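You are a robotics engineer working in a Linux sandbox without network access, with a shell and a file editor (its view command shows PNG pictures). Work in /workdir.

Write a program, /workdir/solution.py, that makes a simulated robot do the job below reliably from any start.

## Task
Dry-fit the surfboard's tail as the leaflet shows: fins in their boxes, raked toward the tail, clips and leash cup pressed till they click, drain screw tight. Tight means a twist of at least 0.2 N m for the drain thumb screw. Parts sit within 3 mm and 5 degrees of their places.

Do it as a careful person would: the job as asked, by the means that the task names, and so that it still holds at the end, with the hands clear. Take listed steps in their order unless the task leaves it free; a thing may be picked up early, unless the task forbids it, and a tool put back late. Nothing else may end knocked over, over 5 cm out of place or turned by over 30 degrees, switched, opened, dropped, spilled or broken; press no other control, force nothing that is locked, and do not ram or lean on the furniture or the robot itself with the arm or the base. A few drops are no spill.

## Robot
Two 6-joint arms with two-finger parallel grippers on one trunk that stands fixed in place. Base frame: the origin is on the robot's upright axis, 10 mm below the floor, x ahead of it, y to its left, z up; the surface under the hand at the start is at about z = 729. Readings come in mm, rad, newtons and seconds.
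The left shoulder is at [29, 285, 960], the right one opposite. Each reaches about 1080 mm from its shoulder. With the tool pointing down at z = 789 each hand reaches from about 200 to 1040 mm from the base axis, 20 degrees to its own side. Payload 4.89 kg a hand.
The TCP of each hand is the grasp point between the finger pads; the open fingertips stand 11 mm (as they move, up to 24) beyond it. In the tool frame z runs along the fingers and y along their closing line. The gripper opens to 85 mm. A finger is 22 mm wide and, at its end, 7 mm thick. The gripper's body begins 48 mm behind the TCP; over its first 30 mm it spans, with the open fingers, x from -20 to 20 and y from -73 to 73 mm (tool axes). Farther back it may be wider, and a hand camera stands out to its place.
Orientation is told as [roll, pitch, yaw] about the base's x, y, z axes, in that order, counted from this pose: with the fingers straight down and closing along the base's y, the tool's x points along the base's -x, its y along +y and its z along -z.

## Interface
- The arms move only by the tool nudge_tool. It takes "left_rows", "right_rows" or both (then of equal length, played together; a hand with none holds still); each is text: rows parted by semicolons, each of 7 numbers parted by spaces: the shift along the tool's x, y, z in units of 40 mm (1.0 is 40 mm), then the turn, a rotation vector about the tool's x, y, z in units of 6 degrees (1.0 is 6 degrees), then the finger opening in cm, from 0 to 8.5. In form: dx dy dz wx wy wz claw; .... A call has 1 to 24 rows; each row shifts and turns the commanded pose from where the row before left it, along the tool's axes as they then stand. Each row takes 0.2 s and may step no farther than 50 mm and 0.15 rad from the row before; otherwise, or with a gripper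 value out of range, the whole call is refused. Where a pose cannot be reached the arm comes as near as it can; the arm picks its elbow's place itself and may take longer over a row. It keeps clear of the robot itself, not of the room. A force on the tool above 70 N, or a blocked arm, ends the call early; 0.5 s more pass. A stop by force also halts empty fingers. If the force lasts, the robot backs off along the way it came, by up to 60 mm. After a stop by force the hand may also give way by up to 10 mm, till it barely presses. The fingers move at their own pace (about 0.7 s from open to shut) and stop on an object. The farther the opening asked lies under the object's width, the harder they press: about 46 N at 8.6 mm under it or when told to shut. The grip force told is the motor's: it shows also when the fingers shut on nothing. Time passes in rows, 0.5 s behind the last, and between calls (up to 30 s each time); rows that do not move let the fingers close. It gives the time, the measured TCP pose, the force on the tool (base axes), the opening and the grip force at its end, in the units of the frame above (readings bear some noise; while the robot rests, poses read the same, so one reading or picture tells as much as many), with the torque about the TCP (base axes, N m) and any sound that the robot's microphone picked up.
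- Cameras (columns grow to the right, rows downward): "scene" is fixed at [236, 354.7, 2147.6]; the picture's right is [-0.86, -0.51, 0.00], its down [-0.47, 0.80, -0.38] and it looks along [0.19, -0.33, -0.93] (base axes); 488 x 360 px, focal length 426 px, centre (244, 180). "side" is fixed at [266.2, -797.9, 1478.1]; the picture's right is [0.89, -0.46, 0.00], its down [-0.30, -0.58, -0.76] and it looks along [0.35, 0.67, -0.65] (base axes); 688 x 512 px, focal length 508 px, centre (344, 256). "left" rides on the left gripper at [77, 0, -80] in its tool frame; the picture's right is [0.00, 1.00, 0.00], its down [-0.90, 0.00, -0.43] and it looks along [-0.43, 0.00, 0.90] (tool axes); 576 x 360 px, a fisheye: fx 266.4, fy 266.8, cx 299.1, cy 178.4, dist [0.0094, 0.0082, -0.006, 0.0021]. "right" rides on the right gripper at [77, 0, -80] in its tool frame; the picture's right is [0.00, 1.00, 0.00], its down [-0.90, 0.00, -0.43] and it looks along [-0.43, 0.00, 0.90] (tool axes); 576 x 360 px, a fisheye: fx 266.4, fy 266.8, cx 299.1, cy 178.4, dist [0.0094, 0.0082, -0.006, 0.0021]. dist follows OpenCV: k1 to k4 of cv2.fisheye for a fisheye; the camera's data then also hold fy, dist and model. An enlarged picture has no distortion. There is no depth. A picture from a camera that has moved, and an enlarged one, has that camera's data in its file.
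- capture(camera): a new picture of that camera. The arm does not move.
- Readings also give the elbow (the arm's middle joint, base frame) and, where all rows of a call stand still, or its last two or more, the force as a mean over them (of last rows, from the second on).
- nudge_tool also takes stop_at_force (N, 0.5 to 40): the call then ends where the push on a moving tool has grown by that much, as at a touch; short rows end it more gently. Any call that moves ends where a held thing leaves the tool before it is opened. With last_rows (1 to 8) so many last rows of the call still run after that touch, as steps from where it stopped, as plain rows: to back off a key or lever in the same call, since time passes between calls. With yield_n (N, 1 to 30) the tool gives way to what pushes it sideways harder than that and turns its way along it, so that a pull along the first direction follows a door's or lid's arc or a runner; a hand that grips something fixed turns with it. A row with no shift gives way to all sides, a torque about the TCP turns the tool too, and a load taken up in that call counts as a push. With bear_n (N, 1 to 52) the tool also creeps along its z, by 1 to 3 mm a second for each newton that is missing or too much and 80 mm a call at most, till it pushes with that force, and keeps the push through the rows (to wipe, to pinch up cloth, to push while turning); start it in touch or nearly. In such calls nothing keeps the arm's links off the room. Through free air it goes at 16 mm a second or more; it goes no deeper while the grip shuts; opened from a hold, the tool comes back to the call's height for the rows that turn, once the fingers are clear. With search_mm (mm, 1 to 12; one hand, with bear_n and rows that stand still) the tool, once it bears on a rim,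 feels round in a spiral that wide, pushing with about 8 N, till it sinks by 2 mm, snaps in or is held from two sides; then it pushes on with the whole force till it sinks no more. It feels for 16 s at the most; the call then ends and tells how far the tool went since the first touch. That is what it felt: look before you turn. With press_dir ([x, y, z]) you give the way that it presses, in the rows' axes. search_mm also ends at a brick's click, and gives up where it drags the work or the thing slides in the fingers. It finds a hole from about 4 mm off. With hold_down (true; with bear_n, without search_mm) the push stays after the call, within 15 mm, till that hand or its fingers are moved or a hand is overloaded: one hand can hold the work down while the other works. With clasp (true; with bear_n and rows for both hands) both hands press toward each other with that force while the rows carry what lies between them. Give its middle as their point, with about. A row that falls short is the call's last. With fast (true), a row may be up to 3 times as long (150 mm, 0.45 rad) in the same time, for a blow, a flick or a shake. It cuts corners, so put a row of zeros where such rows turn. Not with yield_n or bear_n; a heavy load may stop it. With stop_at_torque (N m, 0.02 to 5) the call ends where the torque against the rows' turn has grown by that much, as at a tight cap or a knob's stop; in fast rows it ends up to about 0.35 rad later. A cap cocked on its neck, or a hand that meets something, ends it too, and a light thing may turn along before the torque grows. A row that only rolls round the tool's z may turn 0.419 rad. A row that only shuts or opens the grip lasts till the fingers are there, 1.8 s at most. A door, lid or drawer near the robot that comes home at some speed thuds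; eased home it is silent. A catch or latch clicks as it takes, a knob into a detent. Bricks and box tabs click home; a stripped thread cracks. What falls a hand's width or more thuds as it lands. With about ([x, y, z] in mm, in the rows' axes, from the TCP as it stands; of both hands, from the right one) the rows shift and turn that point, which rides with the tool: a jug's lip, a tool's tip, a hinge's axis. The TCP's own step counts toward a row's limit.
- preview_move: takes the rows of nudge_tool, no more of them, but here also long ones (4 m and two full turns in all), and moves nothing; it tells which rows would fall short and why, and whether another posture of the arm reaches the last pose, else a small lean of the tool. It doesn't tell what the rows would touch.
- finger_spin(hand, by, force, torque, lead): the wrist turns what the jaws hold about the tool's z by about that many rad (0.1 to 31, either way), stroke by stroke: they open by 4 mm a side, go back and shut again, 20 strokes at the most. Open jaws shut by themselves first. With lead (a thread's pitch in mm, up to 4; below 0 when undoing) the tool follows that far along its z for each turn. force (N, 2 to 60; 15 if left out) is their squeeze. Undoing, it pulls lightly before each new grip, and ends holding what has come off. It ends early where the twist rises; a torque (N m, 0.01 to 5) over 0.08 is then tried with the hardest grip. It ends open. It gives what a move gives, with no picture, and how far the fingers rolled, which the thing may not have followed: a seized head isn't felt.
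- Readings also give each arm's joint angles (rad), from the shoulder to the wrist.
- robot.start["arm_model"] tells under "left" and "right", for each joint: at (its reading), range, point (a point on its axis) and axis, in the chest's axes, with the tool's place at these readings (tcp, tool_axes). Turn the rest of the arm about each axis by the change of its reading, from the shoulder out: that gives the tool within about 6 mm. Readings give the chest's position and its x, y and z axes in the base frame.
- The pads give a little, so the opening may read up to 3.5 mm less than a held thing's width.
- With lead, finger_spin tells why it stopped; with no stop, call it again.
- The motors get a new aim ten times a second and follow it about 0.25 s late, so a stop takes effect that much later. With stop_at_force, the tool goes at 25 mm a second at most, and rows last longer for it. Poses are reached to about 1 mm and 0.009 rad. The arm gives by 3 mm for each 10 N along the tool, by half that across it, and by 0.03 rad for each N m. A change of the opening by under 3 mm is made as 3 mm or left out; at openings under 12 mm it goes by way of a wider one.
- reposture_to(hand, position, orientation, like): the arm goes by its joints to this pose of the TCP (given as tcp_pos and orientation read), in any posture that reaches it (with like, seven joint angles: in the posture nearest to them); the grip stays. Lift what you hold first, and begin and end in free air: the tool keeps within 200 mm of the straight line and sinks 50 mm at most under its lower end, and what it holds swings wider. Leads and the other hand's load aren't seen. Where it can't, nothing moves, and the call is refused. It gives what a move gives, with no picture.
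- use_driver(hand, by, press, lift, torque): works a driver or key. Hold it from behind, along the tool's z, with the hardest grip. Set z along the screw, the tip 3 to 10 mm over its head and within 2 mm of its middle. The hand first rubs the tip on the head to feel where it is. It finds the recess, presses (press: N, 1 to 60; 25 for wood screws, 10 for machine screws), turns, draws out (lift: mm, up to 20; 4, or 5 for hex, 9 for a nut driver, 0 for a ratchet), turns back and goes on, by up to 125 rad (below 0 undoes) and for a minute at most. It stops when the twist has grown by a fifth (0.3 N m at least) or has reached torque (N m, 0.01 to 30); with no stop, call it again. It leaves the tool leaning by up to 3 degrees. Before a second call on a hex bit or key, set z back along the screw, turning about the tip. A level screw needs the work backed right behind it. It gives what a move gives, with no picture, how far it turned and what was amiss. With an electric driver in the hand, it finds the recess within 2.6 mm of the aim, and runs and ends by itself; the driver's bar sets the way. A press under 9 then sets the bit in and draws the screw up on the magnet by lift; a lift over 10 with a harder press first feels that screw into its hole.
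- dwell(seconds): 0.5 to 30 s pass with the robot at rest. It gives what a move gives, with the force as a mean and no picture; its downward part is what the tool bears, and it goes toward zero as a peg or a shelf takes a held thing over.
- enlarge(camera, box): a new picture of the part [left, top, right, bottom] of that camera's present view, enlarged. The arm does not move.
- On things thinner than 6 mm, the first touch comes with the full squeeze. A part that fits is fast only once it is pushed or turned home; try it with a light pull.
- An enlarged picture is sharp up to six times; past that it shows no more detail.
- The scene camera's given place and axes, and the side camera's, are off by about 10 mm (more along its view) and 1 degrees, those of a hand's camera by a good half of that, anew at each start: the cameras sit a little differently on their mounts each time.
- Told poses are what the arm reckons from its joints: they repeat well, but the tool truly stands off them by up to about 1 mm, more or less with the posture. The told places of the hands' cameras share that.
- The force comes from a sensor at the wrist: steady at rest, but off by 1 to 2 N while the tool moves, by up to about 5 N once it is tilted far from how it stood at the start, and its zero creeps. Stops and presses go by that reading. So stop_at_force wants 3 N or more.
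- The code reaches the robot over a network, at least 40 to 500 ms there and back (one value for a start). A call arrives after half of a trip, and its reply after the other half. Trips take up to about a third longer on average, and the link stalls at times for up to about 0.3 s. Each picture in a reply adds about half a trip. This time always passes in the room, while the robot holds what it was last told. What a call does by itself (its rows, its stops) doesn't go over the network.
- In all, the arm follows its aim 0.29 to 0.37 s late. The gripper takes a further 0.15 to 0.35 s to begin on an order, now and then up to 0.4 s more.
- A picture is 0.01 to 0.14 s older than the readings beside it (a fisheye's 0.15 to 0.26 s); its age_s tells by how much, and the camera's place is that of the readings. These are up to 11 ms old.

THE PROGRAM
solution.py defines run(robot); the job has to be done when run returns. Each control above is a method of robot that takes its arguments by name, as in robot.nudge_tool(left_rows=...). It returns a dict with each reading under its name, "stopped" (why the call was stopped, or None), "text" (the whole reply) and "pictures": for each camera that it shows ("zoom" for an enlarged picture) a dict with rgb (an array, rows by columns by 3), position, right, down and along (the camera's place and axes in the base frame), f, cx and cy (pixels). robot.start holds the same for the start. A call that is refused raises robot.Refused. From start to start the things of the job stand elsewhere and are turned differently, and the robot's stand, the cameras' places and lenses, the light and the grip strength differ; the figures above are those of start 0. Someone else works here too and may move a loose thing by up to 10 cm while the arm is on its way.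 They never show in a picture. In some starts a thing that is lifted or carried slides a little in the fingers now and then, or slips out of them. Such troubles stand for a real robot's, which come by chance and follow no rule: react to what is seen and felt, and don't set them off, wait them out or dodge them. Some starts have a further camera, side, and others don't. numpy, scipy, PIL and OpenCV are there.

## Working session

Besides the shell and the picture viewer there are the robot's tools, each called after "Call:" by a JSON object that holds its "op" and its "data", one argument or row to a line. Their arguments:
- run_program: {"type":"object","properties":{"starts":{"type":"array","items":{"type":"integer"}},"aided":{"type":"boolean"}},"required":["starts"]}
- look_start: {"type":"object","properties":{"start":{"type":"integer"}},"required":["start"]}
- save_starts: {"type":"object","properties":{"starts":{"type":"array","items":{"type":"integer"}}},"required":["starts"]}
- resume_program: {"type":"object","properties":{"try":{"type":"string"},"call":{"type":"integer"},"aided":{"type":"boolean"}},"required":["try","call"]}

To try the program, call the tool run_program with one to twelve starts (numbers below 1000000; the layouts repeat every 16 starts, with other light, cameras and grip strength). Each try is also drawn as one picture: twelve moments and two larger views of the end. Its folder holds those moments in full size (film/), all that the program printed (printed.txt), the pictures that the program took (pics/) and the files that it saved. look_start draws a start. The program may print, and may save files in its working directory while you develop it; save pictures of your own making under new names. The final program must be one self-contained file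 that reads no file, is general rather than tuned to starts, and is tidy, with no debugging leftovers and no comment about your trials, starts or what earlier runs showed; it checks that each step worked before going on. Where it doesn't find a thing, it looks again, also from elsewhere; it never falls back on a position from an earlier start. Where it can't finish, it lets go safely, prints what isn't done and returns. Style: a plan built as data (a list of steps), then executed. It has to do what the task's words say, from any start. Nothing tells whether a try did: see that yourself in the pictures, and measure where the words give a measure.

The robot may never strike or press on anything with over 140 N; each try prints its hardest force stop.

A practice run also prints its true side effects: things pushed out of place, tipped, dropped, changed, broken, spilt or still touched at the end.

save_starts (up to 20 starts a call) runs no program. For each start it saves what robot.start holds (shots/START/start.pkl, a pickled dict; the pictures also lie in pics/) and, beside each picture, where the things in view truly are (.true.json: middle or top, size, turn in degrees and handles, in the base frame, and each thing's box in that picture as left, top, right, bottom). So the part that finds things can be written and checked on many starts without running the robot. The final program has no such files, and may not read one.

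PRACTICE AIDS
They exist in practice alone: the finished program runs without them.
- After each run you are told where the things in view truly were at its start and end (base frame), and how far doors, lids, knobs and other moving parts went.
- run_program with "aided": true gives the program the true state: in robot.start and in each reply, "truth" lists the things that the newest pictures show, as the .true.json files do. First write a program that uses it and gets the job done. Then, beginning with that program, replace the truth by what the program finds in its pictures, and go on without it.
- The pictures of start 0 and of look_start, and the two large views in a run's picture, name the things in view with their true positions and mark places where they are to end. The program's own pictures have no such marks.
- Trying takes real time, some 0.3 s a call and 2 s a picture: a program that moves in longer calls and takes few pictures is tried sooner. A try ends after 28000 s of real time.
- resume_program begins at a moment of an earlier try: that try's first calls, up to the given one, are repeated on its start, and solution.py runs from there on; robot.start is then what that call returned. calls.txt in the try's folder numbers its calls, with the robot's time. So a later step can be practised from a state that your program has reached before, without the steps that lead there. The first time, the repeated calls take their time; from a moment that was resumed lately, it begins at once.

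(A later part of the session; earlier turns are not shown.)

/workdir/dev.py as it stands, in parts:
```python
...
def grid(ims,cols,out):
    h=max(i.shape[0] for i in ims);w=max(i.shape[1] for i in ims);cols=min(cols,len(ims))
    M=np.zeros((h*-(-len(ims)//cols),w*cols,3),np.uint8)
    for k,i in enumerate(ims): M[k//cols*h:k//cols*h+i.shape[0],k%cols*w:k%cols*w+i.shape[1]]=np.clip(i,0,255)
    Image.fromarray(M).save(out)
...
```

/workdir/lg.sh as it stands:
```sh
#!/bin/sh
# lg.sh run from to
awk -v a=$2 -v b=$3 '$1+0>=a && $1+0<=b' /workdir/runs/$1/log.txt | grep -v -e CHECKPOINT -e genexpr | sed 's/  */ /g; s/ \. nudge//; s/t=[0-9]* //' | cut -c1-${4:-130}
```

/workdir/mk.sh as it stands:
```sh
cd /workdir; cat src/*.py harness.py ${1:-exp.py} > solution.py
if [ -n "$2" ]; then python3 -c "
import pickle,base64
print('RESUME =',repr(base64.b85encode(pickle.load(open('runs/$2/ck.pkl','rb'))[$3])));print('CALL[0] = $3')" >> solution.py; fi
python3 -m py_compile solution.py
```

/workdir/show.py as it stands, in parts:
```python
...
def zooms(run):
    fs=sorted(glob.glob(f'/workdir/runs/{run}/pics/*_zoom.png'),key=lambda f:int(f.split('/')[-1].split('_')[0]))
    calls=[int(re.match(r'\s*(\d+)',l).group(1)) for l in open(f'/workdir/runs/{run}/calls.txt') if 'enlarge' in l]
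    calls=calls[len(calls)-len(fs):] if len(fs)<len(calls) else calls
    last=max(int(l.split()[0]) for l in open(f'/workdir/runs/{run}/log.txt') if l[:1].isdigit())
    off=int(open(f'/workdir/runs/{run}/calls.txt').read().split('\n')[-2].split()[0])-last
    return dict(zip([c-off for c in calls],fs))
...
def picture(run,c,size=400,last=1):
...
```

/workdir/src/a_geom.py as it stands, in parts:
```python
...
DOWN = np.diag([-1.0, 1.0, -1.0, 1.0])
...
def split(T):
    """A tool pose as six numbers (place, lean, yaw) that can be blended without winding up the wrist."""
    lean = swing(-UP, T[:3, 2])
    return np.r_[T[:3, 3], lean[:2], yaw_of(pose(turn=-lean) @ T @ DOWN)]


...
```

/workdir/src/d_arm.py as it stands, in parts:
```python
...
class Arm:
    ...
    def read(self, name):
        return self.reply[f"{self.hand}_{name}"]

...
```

```bash
cd /workdir && sh lg.sh 034_start14 0 85 140 | head -40
```

```text
52 STEP 2 ('fit', 'short box', 'rear left', 'press')
52 > drag short box [622.26 70.82 718.48 | -11 -15 1895]
53 l [622.6 71.7 785.8] F [ 0. -0.2 0.4] w 0.0 
54 l stop=4 [622.8 71.3 766.1] F [ 0.4 -0.1 1.6] w 0.0 TOUCH 
55 l [622.8 71.3 766.1] F [-0.7 0.3 5.9] w 0.0 
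56 l [622.8 71.3 766.1] F [-0.7 0.1 6. ] w 0.0 
57 l [622.8 71.3 766.1] F [-1.4 0.5 8.2] w 0.0 
58 l [606.3 63.6 766. ] F [2.2 0.2 7.4] w 0.0 
59 l [604.6 63.5 792.1] F [ 0.1 -0.3 0.4] w 0.0 
60 l [606.7 63.1 796. ] F [ 0. -0.4 -0.6] w 0.0 
62 > seek short box [622.26 70.82 718.48 | -11 -15 1895]
63 l [671.7 69.6 991.4] F [-0.4 -1. -0.9] w 85.3 
65 l [578.8 30.7 892. ] F [ 0.3 -0.4 0. ] w 85.3 
67 l [715.8 94.1 851.2] F [-0.4 -1.5 -1.2] w 85.3 
68 SEEK short box 1.01 [605.10 63.48 718.37 | 2 1 1969] ['1.00', '1.00', '1.00']
68 > pick short box [605.10 63.48 718.37 | 2 1 1969] left [0.00 0.00 37.60 | 3142 -0 0] 37.499523365163654
69 l [605.6 63.4 816.3] F [ 0.5 -0.3 -0.2] w 37.2 
70 LOOK 0.92 [0.08 0.49 -0.08 | -0 3 -1]
71 l [604.7 63.3 776.1] F [ 0.5 -0.5 0.3] w 37.2 
72 l stop=6 [605.1 63.5 755.3] F [-0.1 -0.5 -0.4] w 37.2 
73 l [605.2 63.5 755.3] F [-0.5 -0.5 1. ] w 29.6 
74 l [605.1 63.5 770.6] F [ 0.7 -0.5 -0.6] w 29.6 
74 > insert rear left
74 ROUTES 0/44/38 0/48/42 0/48/42 0/48/42
75 l [546.8 385.9 860.4] F [-0.1 -0.6 -0.5] w 29.6 
76 HAND 0.96 [0.42 0.41 1.95 | -1 -5 -1]
77 SEAT 1.00 [-0.16 0.02 0.01 | 0 -0 0] lean 0.00
78 l [500.1 375.6 855.6] F [ 0.6 -0.5 -0.6] w 29.6 
79 l [499.9 375. 840.8] F [ 0.3 -0.5 0. ] w 29.6 
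80 l [499.9 375.6 840.6] F [ 0.3 -0.6 0.4] w 29.6 
81 l [499. 375.3 840.6] F [ 0.4 -0.4 0. ] w 29.6 
82 l [499.7 375.7 840.9] F [ 0. -0.7 0.6] w 29.6 
83 l [499.8 375. 841.1] F [ 0.7 0.1 -0.6] w 29.6 
84 l [499.7 375.7 840.9] F [-0.2 -0.4 0.2] w 29.6 
85 l [499.7 375.3 840.5] F [-0.2 0.1 -0.3] w 29.6 
```

```bash
cd /workdir && sh mk.sh drop.py
```

```text
(no output)
```

Call:
{"op": "run_program", "data": {
  "starts": [15,3,4,12]
}}

```text
start 15: the program ran to its end; ended at 3043 s after 1221 calls; force stops 0; side effects: none; picture: runs/035_start15/film.png
truly, at the start (base frame, mm): long fin box middle [827.0, -16.0, 736.0], turned -91.0 degrees; keel fin middle [849.0, -339.0, 814.0], turned 96.0 degrees; short fin box middle [657.0, -19.0, 736.0], turned -112.0 degrees; small side fin middle [655.0, -361.0, 787.0], turned 96.0 degrees; short fin box middle [934.0, -16.0, 736.0], turned -97.0 degrees; small side fin middle [704.0, -356.0, 787.0], turned 96.0 degrees; medium fin box middle [871.0, -97.0, 736.0], turned -99.0 degrees; large side fin middle [752.0, -352.0, 796.0], turned 96.0 degrees; medium fin box middle [756.0, -64.0, 736.0], turned -96.0 degrees; large side fin middle [801.0, -346.0, 796.0], turned 96.0 degrees; drain collar middle [632.0, 191.0, 736.0], turned -127.0 degrees; lock clip middle [527.0, -350.0, 745.0], turned -100.0 degrees; lock clip middle [535.0, -304.0, 745.0], turned -100.0 degrees; lock clip middle [543.0, -258.0, 745.0], turned -100.0 degrees; lock clip middle [551.0, -212.0, 745.0], turned -100.0 degrees; lock clip middle [560.0, -165.0, 745.0], turned -100.0 degrees
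truly, at the end (base frame, mm): long fin box middle [819.0, 262.0, 792.0], turned -98.0 degrees; keel fin middle [931.0, -312.0, 727.0], turned 161.0 degrees; short fin box middle [715.0, 262.0, 792.0], turned 82.0 degrees; small side fin middle [655.0, -361.0, 787.0], turned 96.0 degrees; short fin box middle [919.0, 234.0, 792.0], turned -97.0 degrees; small side fin middle [704.0, -356.0, 787.0], turned 96.0 degrees; medium fin box middle [990.0, 372.0, 792.0], turned 82.0 degrees; large side fin middle [752.0, -352.0, 796.0], turned 96.0 degrees; medium fin box middle [683.0, 413.0, 792.0], turned -97.0 degrees; large side fin middle [793.0, -347.0, 796.0], turned 96.0 degrees; drain collar middle [842.0, 429.0, 792.0], turned 131.0 degrees; lock clip middle [828.0, 328.0, 805.0], turned -97.0 degrees; lock clip middle [925.0, 277.0, 805.0], turned 82.0 degrees; lock clip middle [721.0, 305.0, 805.0], turned 82.0 degrees; lock clip middle [997.0, 424.0, 805.0], turned 82.0 degrees; lock clip middle [690.0, 465.0, 805.0], turned -97.0 degrees
FAILED 546 632 10 the fingers did not close on the keel
FAILED 634 653 11 the large fin cannot be reached
FAILED 654 672 12 the large fin cannot be reached
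FAILED 674 692 13 the small fin cannot be reached
FAILED 693 711 14 the small fin cannot be reached
2:105 1:46 0:25 1:49 1:49 0:30 0:24 3:181 3:114 2:102 2:89 1:113 1:88

start 3: the program ran to its end; ended at 4696 s after 1702 calls; force stops 0; side effects: none; picture: runs/035_start3/film.png
truly, at the start (base frame, mm): long fin box middle [724.0, 12.0, 724.0], turned -91.0 degrees; keel fin middle [852.0, -210.0, 810.0], turned 101.0 degrees; short fin box middle [563.0, 4.0, 724.0], turned -79.0 degrees; small side fin middle [641.0, -250.0, 780.0], turned 101.0 degrees; short fin box middle [837.0, 15.0, 724.0], turned -81.0 degrees; small side fin middle [694.0, -240.0, 780.0], turned 101.0 degrees; medium fin box middle [785.0, 25.0, 724.0], turned -83.0 degrees; large side fin middle [747.0, -231.0, 790.0], turned 101.0 degrees; medium fin box middle [660.0, -30.0, 724.0], turned -85.0 degrees; large side fin middle [800.0, -221.0, 790.0], turned 101.0 degrees; drain collar middle [458.0, 240.0, 724.0], turned -69.0 degrees; lock clip middle [523.0, -268.0, 734.0], turned -82.0 degrees; lock clip middle [516.0, -216.0, 734.0], turned -82.0 degrees; lock clip middle [508.0, -165.0, 734.0], turned -82.0 degrees; lock clip middle [500.0, -114.0, 734.0], turned -82.0 degrees; lock clip middle [493.0, -63.0, 734.0], turned -82.0 degrees
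truly, at the end (base frame, mm): long fin box middle [640.0, 341.0, 786.0], turned -84.0 degrees; keel fin middle [604.0, 71.0, 714.0], turned 4.0 degrees; short fin box middle [529.0, 312.0, 786.0], turned -83.0 degrees; small side fin middle [748.0, -188.0, 741.0], turned 62.0 degrees; short fin box middle [754.0, 338.0, 786.0], turned -84.0 degrees; small side fin middle [696.0, 9.0, 718.0], turned 85.0 degrees; medium fin box middle [793.0, 504.0, 786.0], turned -84.0 degrees; large side fin middle [699.0, -68.0, 714.0], turned 79.0 degrees; medium fin box middle [454.0, 466.0, 786.0], turned -83.0 degrees; large side fin middle [812.0, 101.0, 714.0], turned 150.0 degrees; drain collar middle [619.0, 525.0, 786.0], turned -86.0 degrees; lock clip middle [646.0, -71.0, 725.0], turned -158.0 degrees; lock clip middle [667.0, -117.0, 722.0], turned -87.0 degrees; lock clip middle [749.0, 385.0, 800.0], turned 96.0 degrees; lock clip middle [661.0, -44.0, 720.0], turned 21.0 degrees; lock clip middle [448.0, 523.0, 800.0], turned 97.0 degrees
FAILED 334 429 9 the screw is not where it was
FAILED 430 498 10 no keel was found
FAILED 499 620 11 the fingers did not close on the large fin
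FAILED 622 714 12 the fingers did not close on the large fin
FAILED 715 811 13 the fingers did not close on the small fin
FAILED 813 914 14 the fingers did not close on the small fin
FAILED 1082 1205 16 no good hold on the clip was found
FAILED 1207 1340 17 no good hold on the clip was found
FAILED 1446 1700 19 no good hold on the clip was found
1:40 1:41 1:45 1:45 2:54 1:39 0:32 5:166 4:104

start 4: the program ran to its end; ended at 4753 s after 1748 calls; force stops 0; side effects: none; picture: runs/035_start4/film.png
truly, at the start (base frame, mm): long fin box middle [741.0, 55.0, 732.0], turned -78.0 degrees; keel fin middle [828.0, -173.0, 811.0], turned 110.0 degrees; short fin box middle [584.0, -9.0, 732.0], turned -82.0 degrees; small side fin middle [643.0, -240.0, 783.0], turned 110.0 degrees; short fin box middle [857.0, 41.0, 732.0], turned -100.0 degrees; small side fin middle [689.0, -224.0, 783.0], turned 110.0 degrees; medium fin box middle [795.0, 47.0, 732.0], turned -83.0 degrees; large side fin middle [736.0, -208.0, 793.0], turned 110.0 degrees; medium fin box middle [659.0, 66.0, 732.0], turned -74.0 degrees; large side fin middle [782.0, -191.0, 793.0], turned 110.0 degrees; drain collar middle [491.0, 236.0, 732.0], turned -56.0 degrees; lock clip middle [517.0, -217.0, 741.0], turned -91.0 degrees; lock clip middle [517.0, -169.0, 741.0], turned -91.0 degrees; lock clip middle [518.0, -122.0, 741.0], turned -91.0 degrees; lock clip middle [518.0, -75.0, 741.0], turned -91.0 degrees; lock clip middle [519.0, -27.0, 741.0], turned -91.0 degrees
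truly, at the end (base frame, mm): long fin box middle [648.0, 364.0, 789.0], turned -83.0 degrees; keel fin middle [546.0, 106.0, 723.0], turned 83.0 degrees; short fin box middle [547.0, 336.0, 789.0], turned -83.0 degrees; small side fin middle [444.0, 114.0, 725.0], turned 172.0 degrees; short fin box middle [753.0, 363.0, 789.0], turned -83.0 degrees; small side fin middle [711.0, 360.0, 799.0], turned 34.0 degrees; medium fin box middle [786.0, 514.0, 789.0], turned 97.0 degrees; large side fin middle [735.0, -204.0, 796.0], turned 110.0 degrees; medium fin box middle [476.0, 476.0, 789.0], turned -83.0 degrees; large side fin middle [779.0, -15.0, 723.0], turned 107.0 degrees; drain collar middle [627.0, 532.0, 789.0], turned 130.0 degrees; lock clip middle [640.0, 430.0, 802.0], turned -83.0 degrees; lock clip middle [748.0, 406.0, 802.0], turned -83.0 degrees; lock clip middle [541.0, 380.0, 802.0], turned -83.0 degrees; lock clip middle [780.0, 567.0, 802.0], turned 97.0 degrees; lock clip middle [470.0, 528.0, 802.0], turned -83.0 degrees
FAILED 389 584 8 no cup was found
FAILED 585 637 9 no screw was found
FAILED 638 737 10 the fingers did not close on the keel
FAILED 738 861 11 the fingers did not close on the large fin
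FAILED 863 943 12 the fingers did not close on the large fin
FAILED 945 1061 13 the fingers did not close on the small fin
FAILED 1063 1198 14 the fingers did not close on the small fin
1:42 1:41 1:45 3:101 1:38 1:44 2:143 1:69 4:97 3:158 1:79

start 12: the program ran to its end; ended at 4560 s after 1510 calls; force stops 0; side effects: none; picture: runs/035_start12/film.png
truly, at the start (base frame, mm): long fin box middle [743.0, 114.0, 722.0], turned -82.0 degrees; keel fin middle [926.0, -148.0, 805.0], turned 93.0 degrees; short fin box middle [594.0, 131.0, 722.0], turned -70.0 degrees; small side fin middle [720.0, -160.0, 776.0], turned 93.0 degrees; short fin box middle [874.0, 117.0, 722.0], turned -78.0 degrees; small side fin middle [772.0, -158.0, 776.0], turned 93.0 degrees; medium fin box middle [796.0, 167.0, 722.0], turned -68.0 degrees; large side fin middle [823.0, -156.0, 786.0], turned 93.0 degrees; medium fin box middle [680.0, 84.0, 722.0], turned -82.0 degrees; large side fin middle [875.0, -153.0, 786.0], turned 93.0 degrees; drain collar middle [424.0, 284.0, 722.0], turned -62.0 degrees; lock clip middle [551.0, -207.0, 732.0], turned -86.0 degrees; lock clip middle [547.0, -158.0, 732.0], turned -86.0 degrees; lock clip middle [544.0, -108.0, 732.0], turned -86.0 degrees; lock clip middle [541.0, -58.0, 732.0], turned -86.0 degrees; lock clip middle [537.0, -9.0, 732.0], turned -86.0 degrees
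truly, at the end (base frame, mm): long fin box middle [632.0, 421.0, 782.0], turned -77.0 degrees; keel fin middle [935.0, -149.0, 805.0], turned 94.0 degrees; short fin box middle [529.0, 383.0, 782.0], turned -77.0 degrees; small side fin middle [658.0, -64.0, 713.0], turned 64.0 degrees; short fin box middle [742.0, 431.0, 782.0], turned 103.0 degrees; small side fin middle [579.0, 44.0, 732.0], turned 87.0 degrees; medium fin box middle [761.0, 594.0, 782.0], turned -78.0 degrees; large side fin middle [719.0, 201.0, 713.0], turned 177.0 degrees; medium fin box middle [441.0, 521.0, 782.0], turned -77.0 degrees; large side fin middle [872.0, -155.0, 786.0], turned 94.0 degrees; drain collar middle [488.0, 366.0, 801.0], turned -129.0 degrees; lock clip middle [732.0, 476.0, 796.0], turned -77.0 degrees; lock clip middle [519.0, 427.0, 796.0], turned 103.0 degrees; lock clip middle [749.0, 648.0, 796.0], turned -78.0 degrees; lock clip middle [429.0, 575.0, 796.0], turned 103.0 degrees; lock clip middle [536.0, -9.0, 732.0], turned -85.0 degrees
FAILED 352 375 7 the right arm was held up: right hand out of reach
FAILED 455 528 10 no keel was found
FAILED 530 694 11 no large fin was found
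FAILED 695 695 12 no large fin was found
FAILED 695 777 13 the left arm cannot reach that far
FAILED 783 888 14 the left arm cannot reach that far
FAILED 1258 1508 19 the clip is not where it was
1:49 1:46 1:40 1:114 1:63 1:78 2:125 1:41 3:128 1:70
```

```bash
cd /workdir && cat > ev.sh <<'EOF'
#!/bin/sh
sh /workdir/lg.sh $1 $2 $3 400 | grep -E '> (pick|drag|hand|draw|survey)|SETBACK|SEEK|GAUGE|SUNK|DROP|DOWN|LOOK 0\.[0-6]' | sed -E "s/\.[0-9]+ \|/ |/g; s/([0-9]{2})\.[0-9]{2} /\1 /g; s/', '/ /g; s/(\.[0-9])[0-9]{5,}/\1/; s/SETBACK/!/" | grep -v 'staged drop' | cut -c1-${4:-105}
EOF
sh lg.sh 035_start3 508 545 120 | grep -v ROUTES; python3 - <<'EOF'
import sys; sys.argv=['x']
exec(open('/workdir/show.py').read())
ims=[]
for run,cs in (('035_start15',(546,)),('035_start3',(430,499,622,715,813)),('035_start4',(638,738,863,945,1063)),('035_start12',(455,530,695,783))):
    L=[l for l in open(f'runs/{run}/log.txt')]
    for c in cs:
        s=[int(l.split()[0]) for l in L if '> seek' in l and int(l.split()[0])>c][0]
        z=min(k for k in zooms(run) if k>s); ims.append(picture(run,z,330))
grid(ims,5,'v/m.png')
EOF
```

```text
508 r [ 699.9 -136. 865.4] F [1.3 1.8 1.8] w 4.0 
509 r [ 699.8 -139.1 866. ] F [1.2 2. 1. ] w 4.0 
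510 l [700.6 -34.1 894.2] F [0.2 0.6 1.4] w 29.6 
511 l [700.8 -36. 891.8] F [-0.2 0.2 0.4] w 29.6 
512 l stop=6 [700.1 -51.6 821.9] F [0.4 0.7 0.3] w 29.6 
513 l stop=6 [700. -52.8 818.7] F [-0.2 0.6 0.5] w 29.6 
514 l [699.9 -52.7 818.6] F [-0.8 0.4 0.6] w 6.5 
515 r [ 700. -138.6 865.7] F [1.4 1.9 2. ] w 19.9 
516 r [ 700. -199.8 900.7] F [1.4 1.6 1.6] w 19.9 
517 r [ 591.1 -134.6 964.8] F [ 1.5 0.7 -0.4] w 85.1 
518 r [ 586.6 -131.2 967.6] F [1.7 0.6 0.1] w 85.1 
519 GAUGE 0.84 [0.79 1.20 1.53 | -2 0 -6]
519 > insert front right
520 r [ 399.7 -681.2 1118.8] F [ 1. 0. -0.5] w 85.1 
521 r [ 399.9 -680. 1119.7] F [ 0.7 -0.2 0. ] w 85.1 
522 l [729.4 106.8 819. ] F [ 0.3 -0.9 0.1] w 20.7 
522 DROP large fin [727.88 107.01 760.35 | -19 6 -3132]
522 SETBACK the left arm was held up: staged drop: the held thing left the tool
523 l [729.4 106.5 819.1] F [ 0.4 -1.2 0.1] w 0.0 
524 l [729.4 106.5 819. ] F [ 0.3 -0.8 0.3] w 16.0 
524 STEP 11 ('fit', 'large fin', 'front right', 'inspect')
524 > seek large fin [727.88 106.71 760.45 | -19 6 -3132]
525 l [796.1 111.9 984.9] F [ 1.1 -0.3 0.4] w 85.1 
527 l [771. 39.8 857.3] F [ 1.1 -1.7 -0.5] w 85.1 
529 l [827.3 187.4 867. ] F [0.7 1.2 1.2] w 85.1 
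530 SEEK large fin 0.60 [699.54 64.42 719.71 | 571 1950 1950] ['0.55', '0.32', '0.28', '0.26', '0.17', '0.16', '0.13']
531 l [749.3 28.1 938.2] F [ 1.2 -2. -0.4] w 85.1 
533 l [807. 159.7 919.6] F [0.4 1.9 0.6] w 85.1 
534 SEEK large fin 0.18 [686.89 52.70 823.60 | 1033 1908 2245] ['0.25', '0.20', '0.13', '0.10', '0.09', '0.07', '0.01']
535 l [818.8 78.4 985.9] F [0.7 0.3 0.2] w 85.1 
537 l [770.1 39.9 857.4] F [ 1.2 -2.2 0.1] w 85.1 
539 l [827.4 186.9 866.7] F [0.3 1.4 1.1] w 85.1 
540 SEEK large fin 0.65 [700.01 64.07 719.74 | 586 1923 1966] ['0.48', '0.27', '0.25', '0.25', '0.23', '0.22', '0.11', '
540 > pick large fin [700.01 64.07 719.74 | 586 1923 1966] right [0.00 21.00 1.00 | 1209 -1209 1209] 85
541 l [ 398.2 679.6 1120.1] F [ 0.7 -0.6 0.4] w 85.1 
542 l [ 400.5 679.6 1120.2] F [ 0.3 -0.7 0.3] w 85.1 
543 r [684.7 33.6 813.1] F [ 1.1 -0.5 0.5] w 85.1 
544 r [701.4 63.4 801.2] F [ 1.3 -0.5 0. ] w 85.1 
545 r [703.3 63.2 761.1] F [ 0.7 -0.7 0.1] w 85.1 
```

View /workdir/v/m.png

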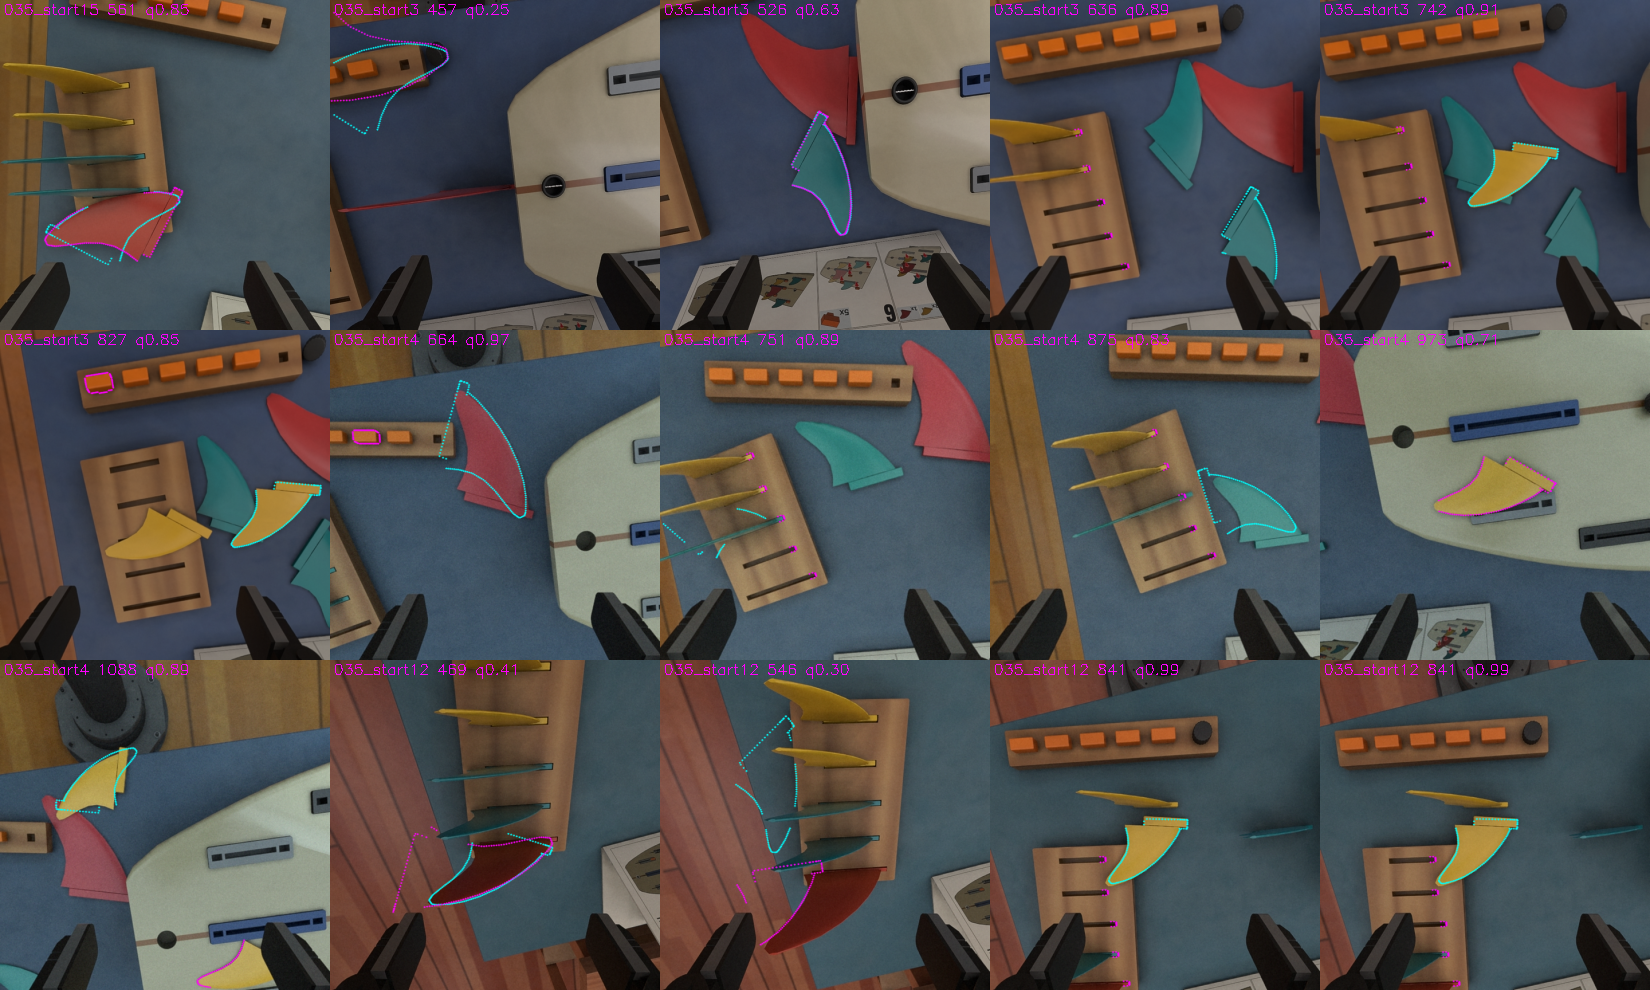

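```bash
cd /workdir && sh lg.sh 035_start3 640 670 120 | grep -v -e ROUTES -e STEP | head -32; for a in "035_start3 746 775" "035_start4 668 700" "035_start4 755 790" "035_start15 565 600"; do sh ev.sh $a; echo; done
```

```text
640 l [809.9 40.8 858.3] F [ 1. -2.2 -0.8] w 85.1 
642 l [857.6 207.2 893.7] F [-0.1 1.4 0.9] w 85.1 
643 SEEK large fin 0.61 [751.94 58.03 717.61 | 509 1963 1901] ['0.68']
644 l [ 399.7 679.6 1119.8] F [ 0.3 -1.2 -0.1] w 85.1 
645 r [708.2 -77.7 828.4] F [0. 0.4 1.6] w 85.1 
646 r [708.1 -77.7 828.4] F [0.3 0.2 2. ] w 85.1 
648 r [614. 26.6 861.2] F [ 0.5 -0.9 -0.2] w 85.1 
649 SEEK large fin 0.67 [682.46 -55.00 716.08 | -1461 -575 587] ['0.59', '0.18']
649 > pick large fin [682.46 -55.00 716.08 | -1461 -575 587] right [-69.78 -21.00 98.04 | -615 -1853 -1853] 65.773800285
650 r [564.3 -30.9 800.1] F [0.3 0.3 0.9] w 66.3 
651 r [564.4 -31.8 759.6] F [0.5 0. 1.1] w 66.3 
652 r stop=4 [564.3 -30.7 731.6] F [0.8 0.1 2. ] w 66.3 TOUCH 
653 r [563.5 -30.9 736.5] F [0.4 0.2 0.5] w 66.3 
654 r [564.5 -31.1 739.8] F [-0.1 0. 2.1] w 0.0 the held thing left the tool 
655 r [564.7 -31.1 739.9] F [-0.1 0. 0.4] w 65.9 
656 r [565.8 -31.4 759.4] F [0.3 0.6 0. ] w 65.9 
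656 SETBACK the fingers did not close on the large fin
656 > seek large fin [682.46 -55.00 716.08 | -1461 -575 587]
657 r [665. -27.9 981.9] F [ 0.1 -0.4 0.7] w 85.1 
659 r [723.3 -93.1 826.7] F [0.1 0.3 2.2] w 85.1 
661 r [619.7 1.8 862.6] F [ 0.6 -0.3 0.1] w 85.1 
662 SEEK large fin 0.71 [694.90 -69.43 716.71 | -1480 -666 647] ['0.58']
662 > pick large fin [694.90 -69.43 716.71 | -1480 -666 647] right [-69.78 -21.00 98.04 | -615 -1853 -1853] 65.773800285
663 r [574.7 -55.9 796.7] F [0.4 0.2 0.7] w 65.9 
664 r [574.7 -55.7 756.3] F [0.6 0.1 1.1] w 65.9 
665 r stop=4 [574.6 -55.6 729.5] F [ 0.6 -0.5 1.3] w 65.9 TOUCH 
666 r [574.5 -55.6 734.4] F [ 0. -0.2 0.5] w 65.9 
667 r [575.8 -55.4 739.5] F [-1.2 0.7 12.6] w 0.0 
668 r [575.6 -55.6 739.5] F [0.1 0.3 0.7] w 65.9 
669 r [573.9 -55.9 750.4] F [0.7 0.2 0.2] w 65.9 
670 r [575.6 -55.9 756.4] F [0.3 0. 0.6] w 65.9 
670 SETBACK the fingers did not close on the large fin
747 SEEK small fin 0.71 [647 15 716 | 1208 1056 1171] ['0.58 0.25']
747 > pick small fin [647 15 716 | 1208 1056 1171] right [-64 21 83 | 1512 502 -502] 59.4
755 ! the fingers did not close on the small fin
761 SEEK small fin 0.70 [648 17 717 | 1209 1082 1162] ['0.47 0.19 0.09']
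761 > pick small fin [648 17 717 | 1209 1082 1162] right [-64 21 83 | 1512 502 -502] 59.4
769 ! the fingers did not close on the small fin
775 SEEK small fin 0.68 [653 24 716 | 1211 1064 1164] ['0.53 0.29 0.27 0.09']
775 > pick small fin [653 24 716 | 1211 1064 1164] right [-64 21 83 | 1512 502 -502] 59.4

668 SEEK keel 0.67 [622 112 724 | -1332 -1011 998] ['0.81 0.22 0.17 0.04']
668 > pick keel [622 112 724 | -1332 -1011 998] right [-0.00 -23 -10 | -818 -818 -1411] 81
678 ! the fingers did not close on the keel
687 SEEK keel 0.65 [616 116 726 | -1384 -1023 1021] ['0.81 0.20 0.18 0.15 0.06']
687 > pick keel [616 116 726 | -1384 -1023 1021] right [-92 -23 137 | -887 -2143 -1958] 52.8
696 ! the fingers did not close on the keel

755 SEEK large fin 0.72 [660 0.55 724 | -1029 -1408 1395] ['0.78 0.27 0.24 0.23 0.13']
755 > pick large fin [660 0.55 724 | -1029 -1408 1395] right [-63 -21 88 | -1512 502 502] 63.0
763 ! the fingers did not close on the large fin
769 SEEK large fin 0.76 [654 4.80 724 | -1069 -1404 1384] ['0.71']
769 > pick large fin [654 4.80 724 | -1069 -1404 1384] right [0.00 -21 1 | -1209 -1209 -1209] 85
775 DOWN 1 False [733 28 732 | 1 3139 -6]

565 SEEK keel 0.85 [846 -251 753 | -474 -1975 1966] ['0.25 0.17 0.14 0.10']
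565 > pick keel [846 -251 753 | -474 -1975 1966] right [0.00 -21 1 | -1209 1209 1209] 85
575 ! the fingers did not close on the keel
581 SEEK keel 0.79 [866 -259 754 | -465 -2046 1986] ['0.35 0.18 0.18 0.14 0.10 0.02 0.02']
581 > pick keel [866 -259 754 | -465 -2046 1986] right [0.00 -21 1 | -1209 1209 1209] 85
590 ! the fingers did not close on the keel
596 SEEK keel 0.79 [928 -241 729 | -489 -1987 1959] ['0.91 0.20 0.18 0.17 0.13 0.12 0.05']
596 > pick keel [928 -241 729 | -489 -1987 1959] right [-67 -21 114 | -1512 502 502] 72.8
```

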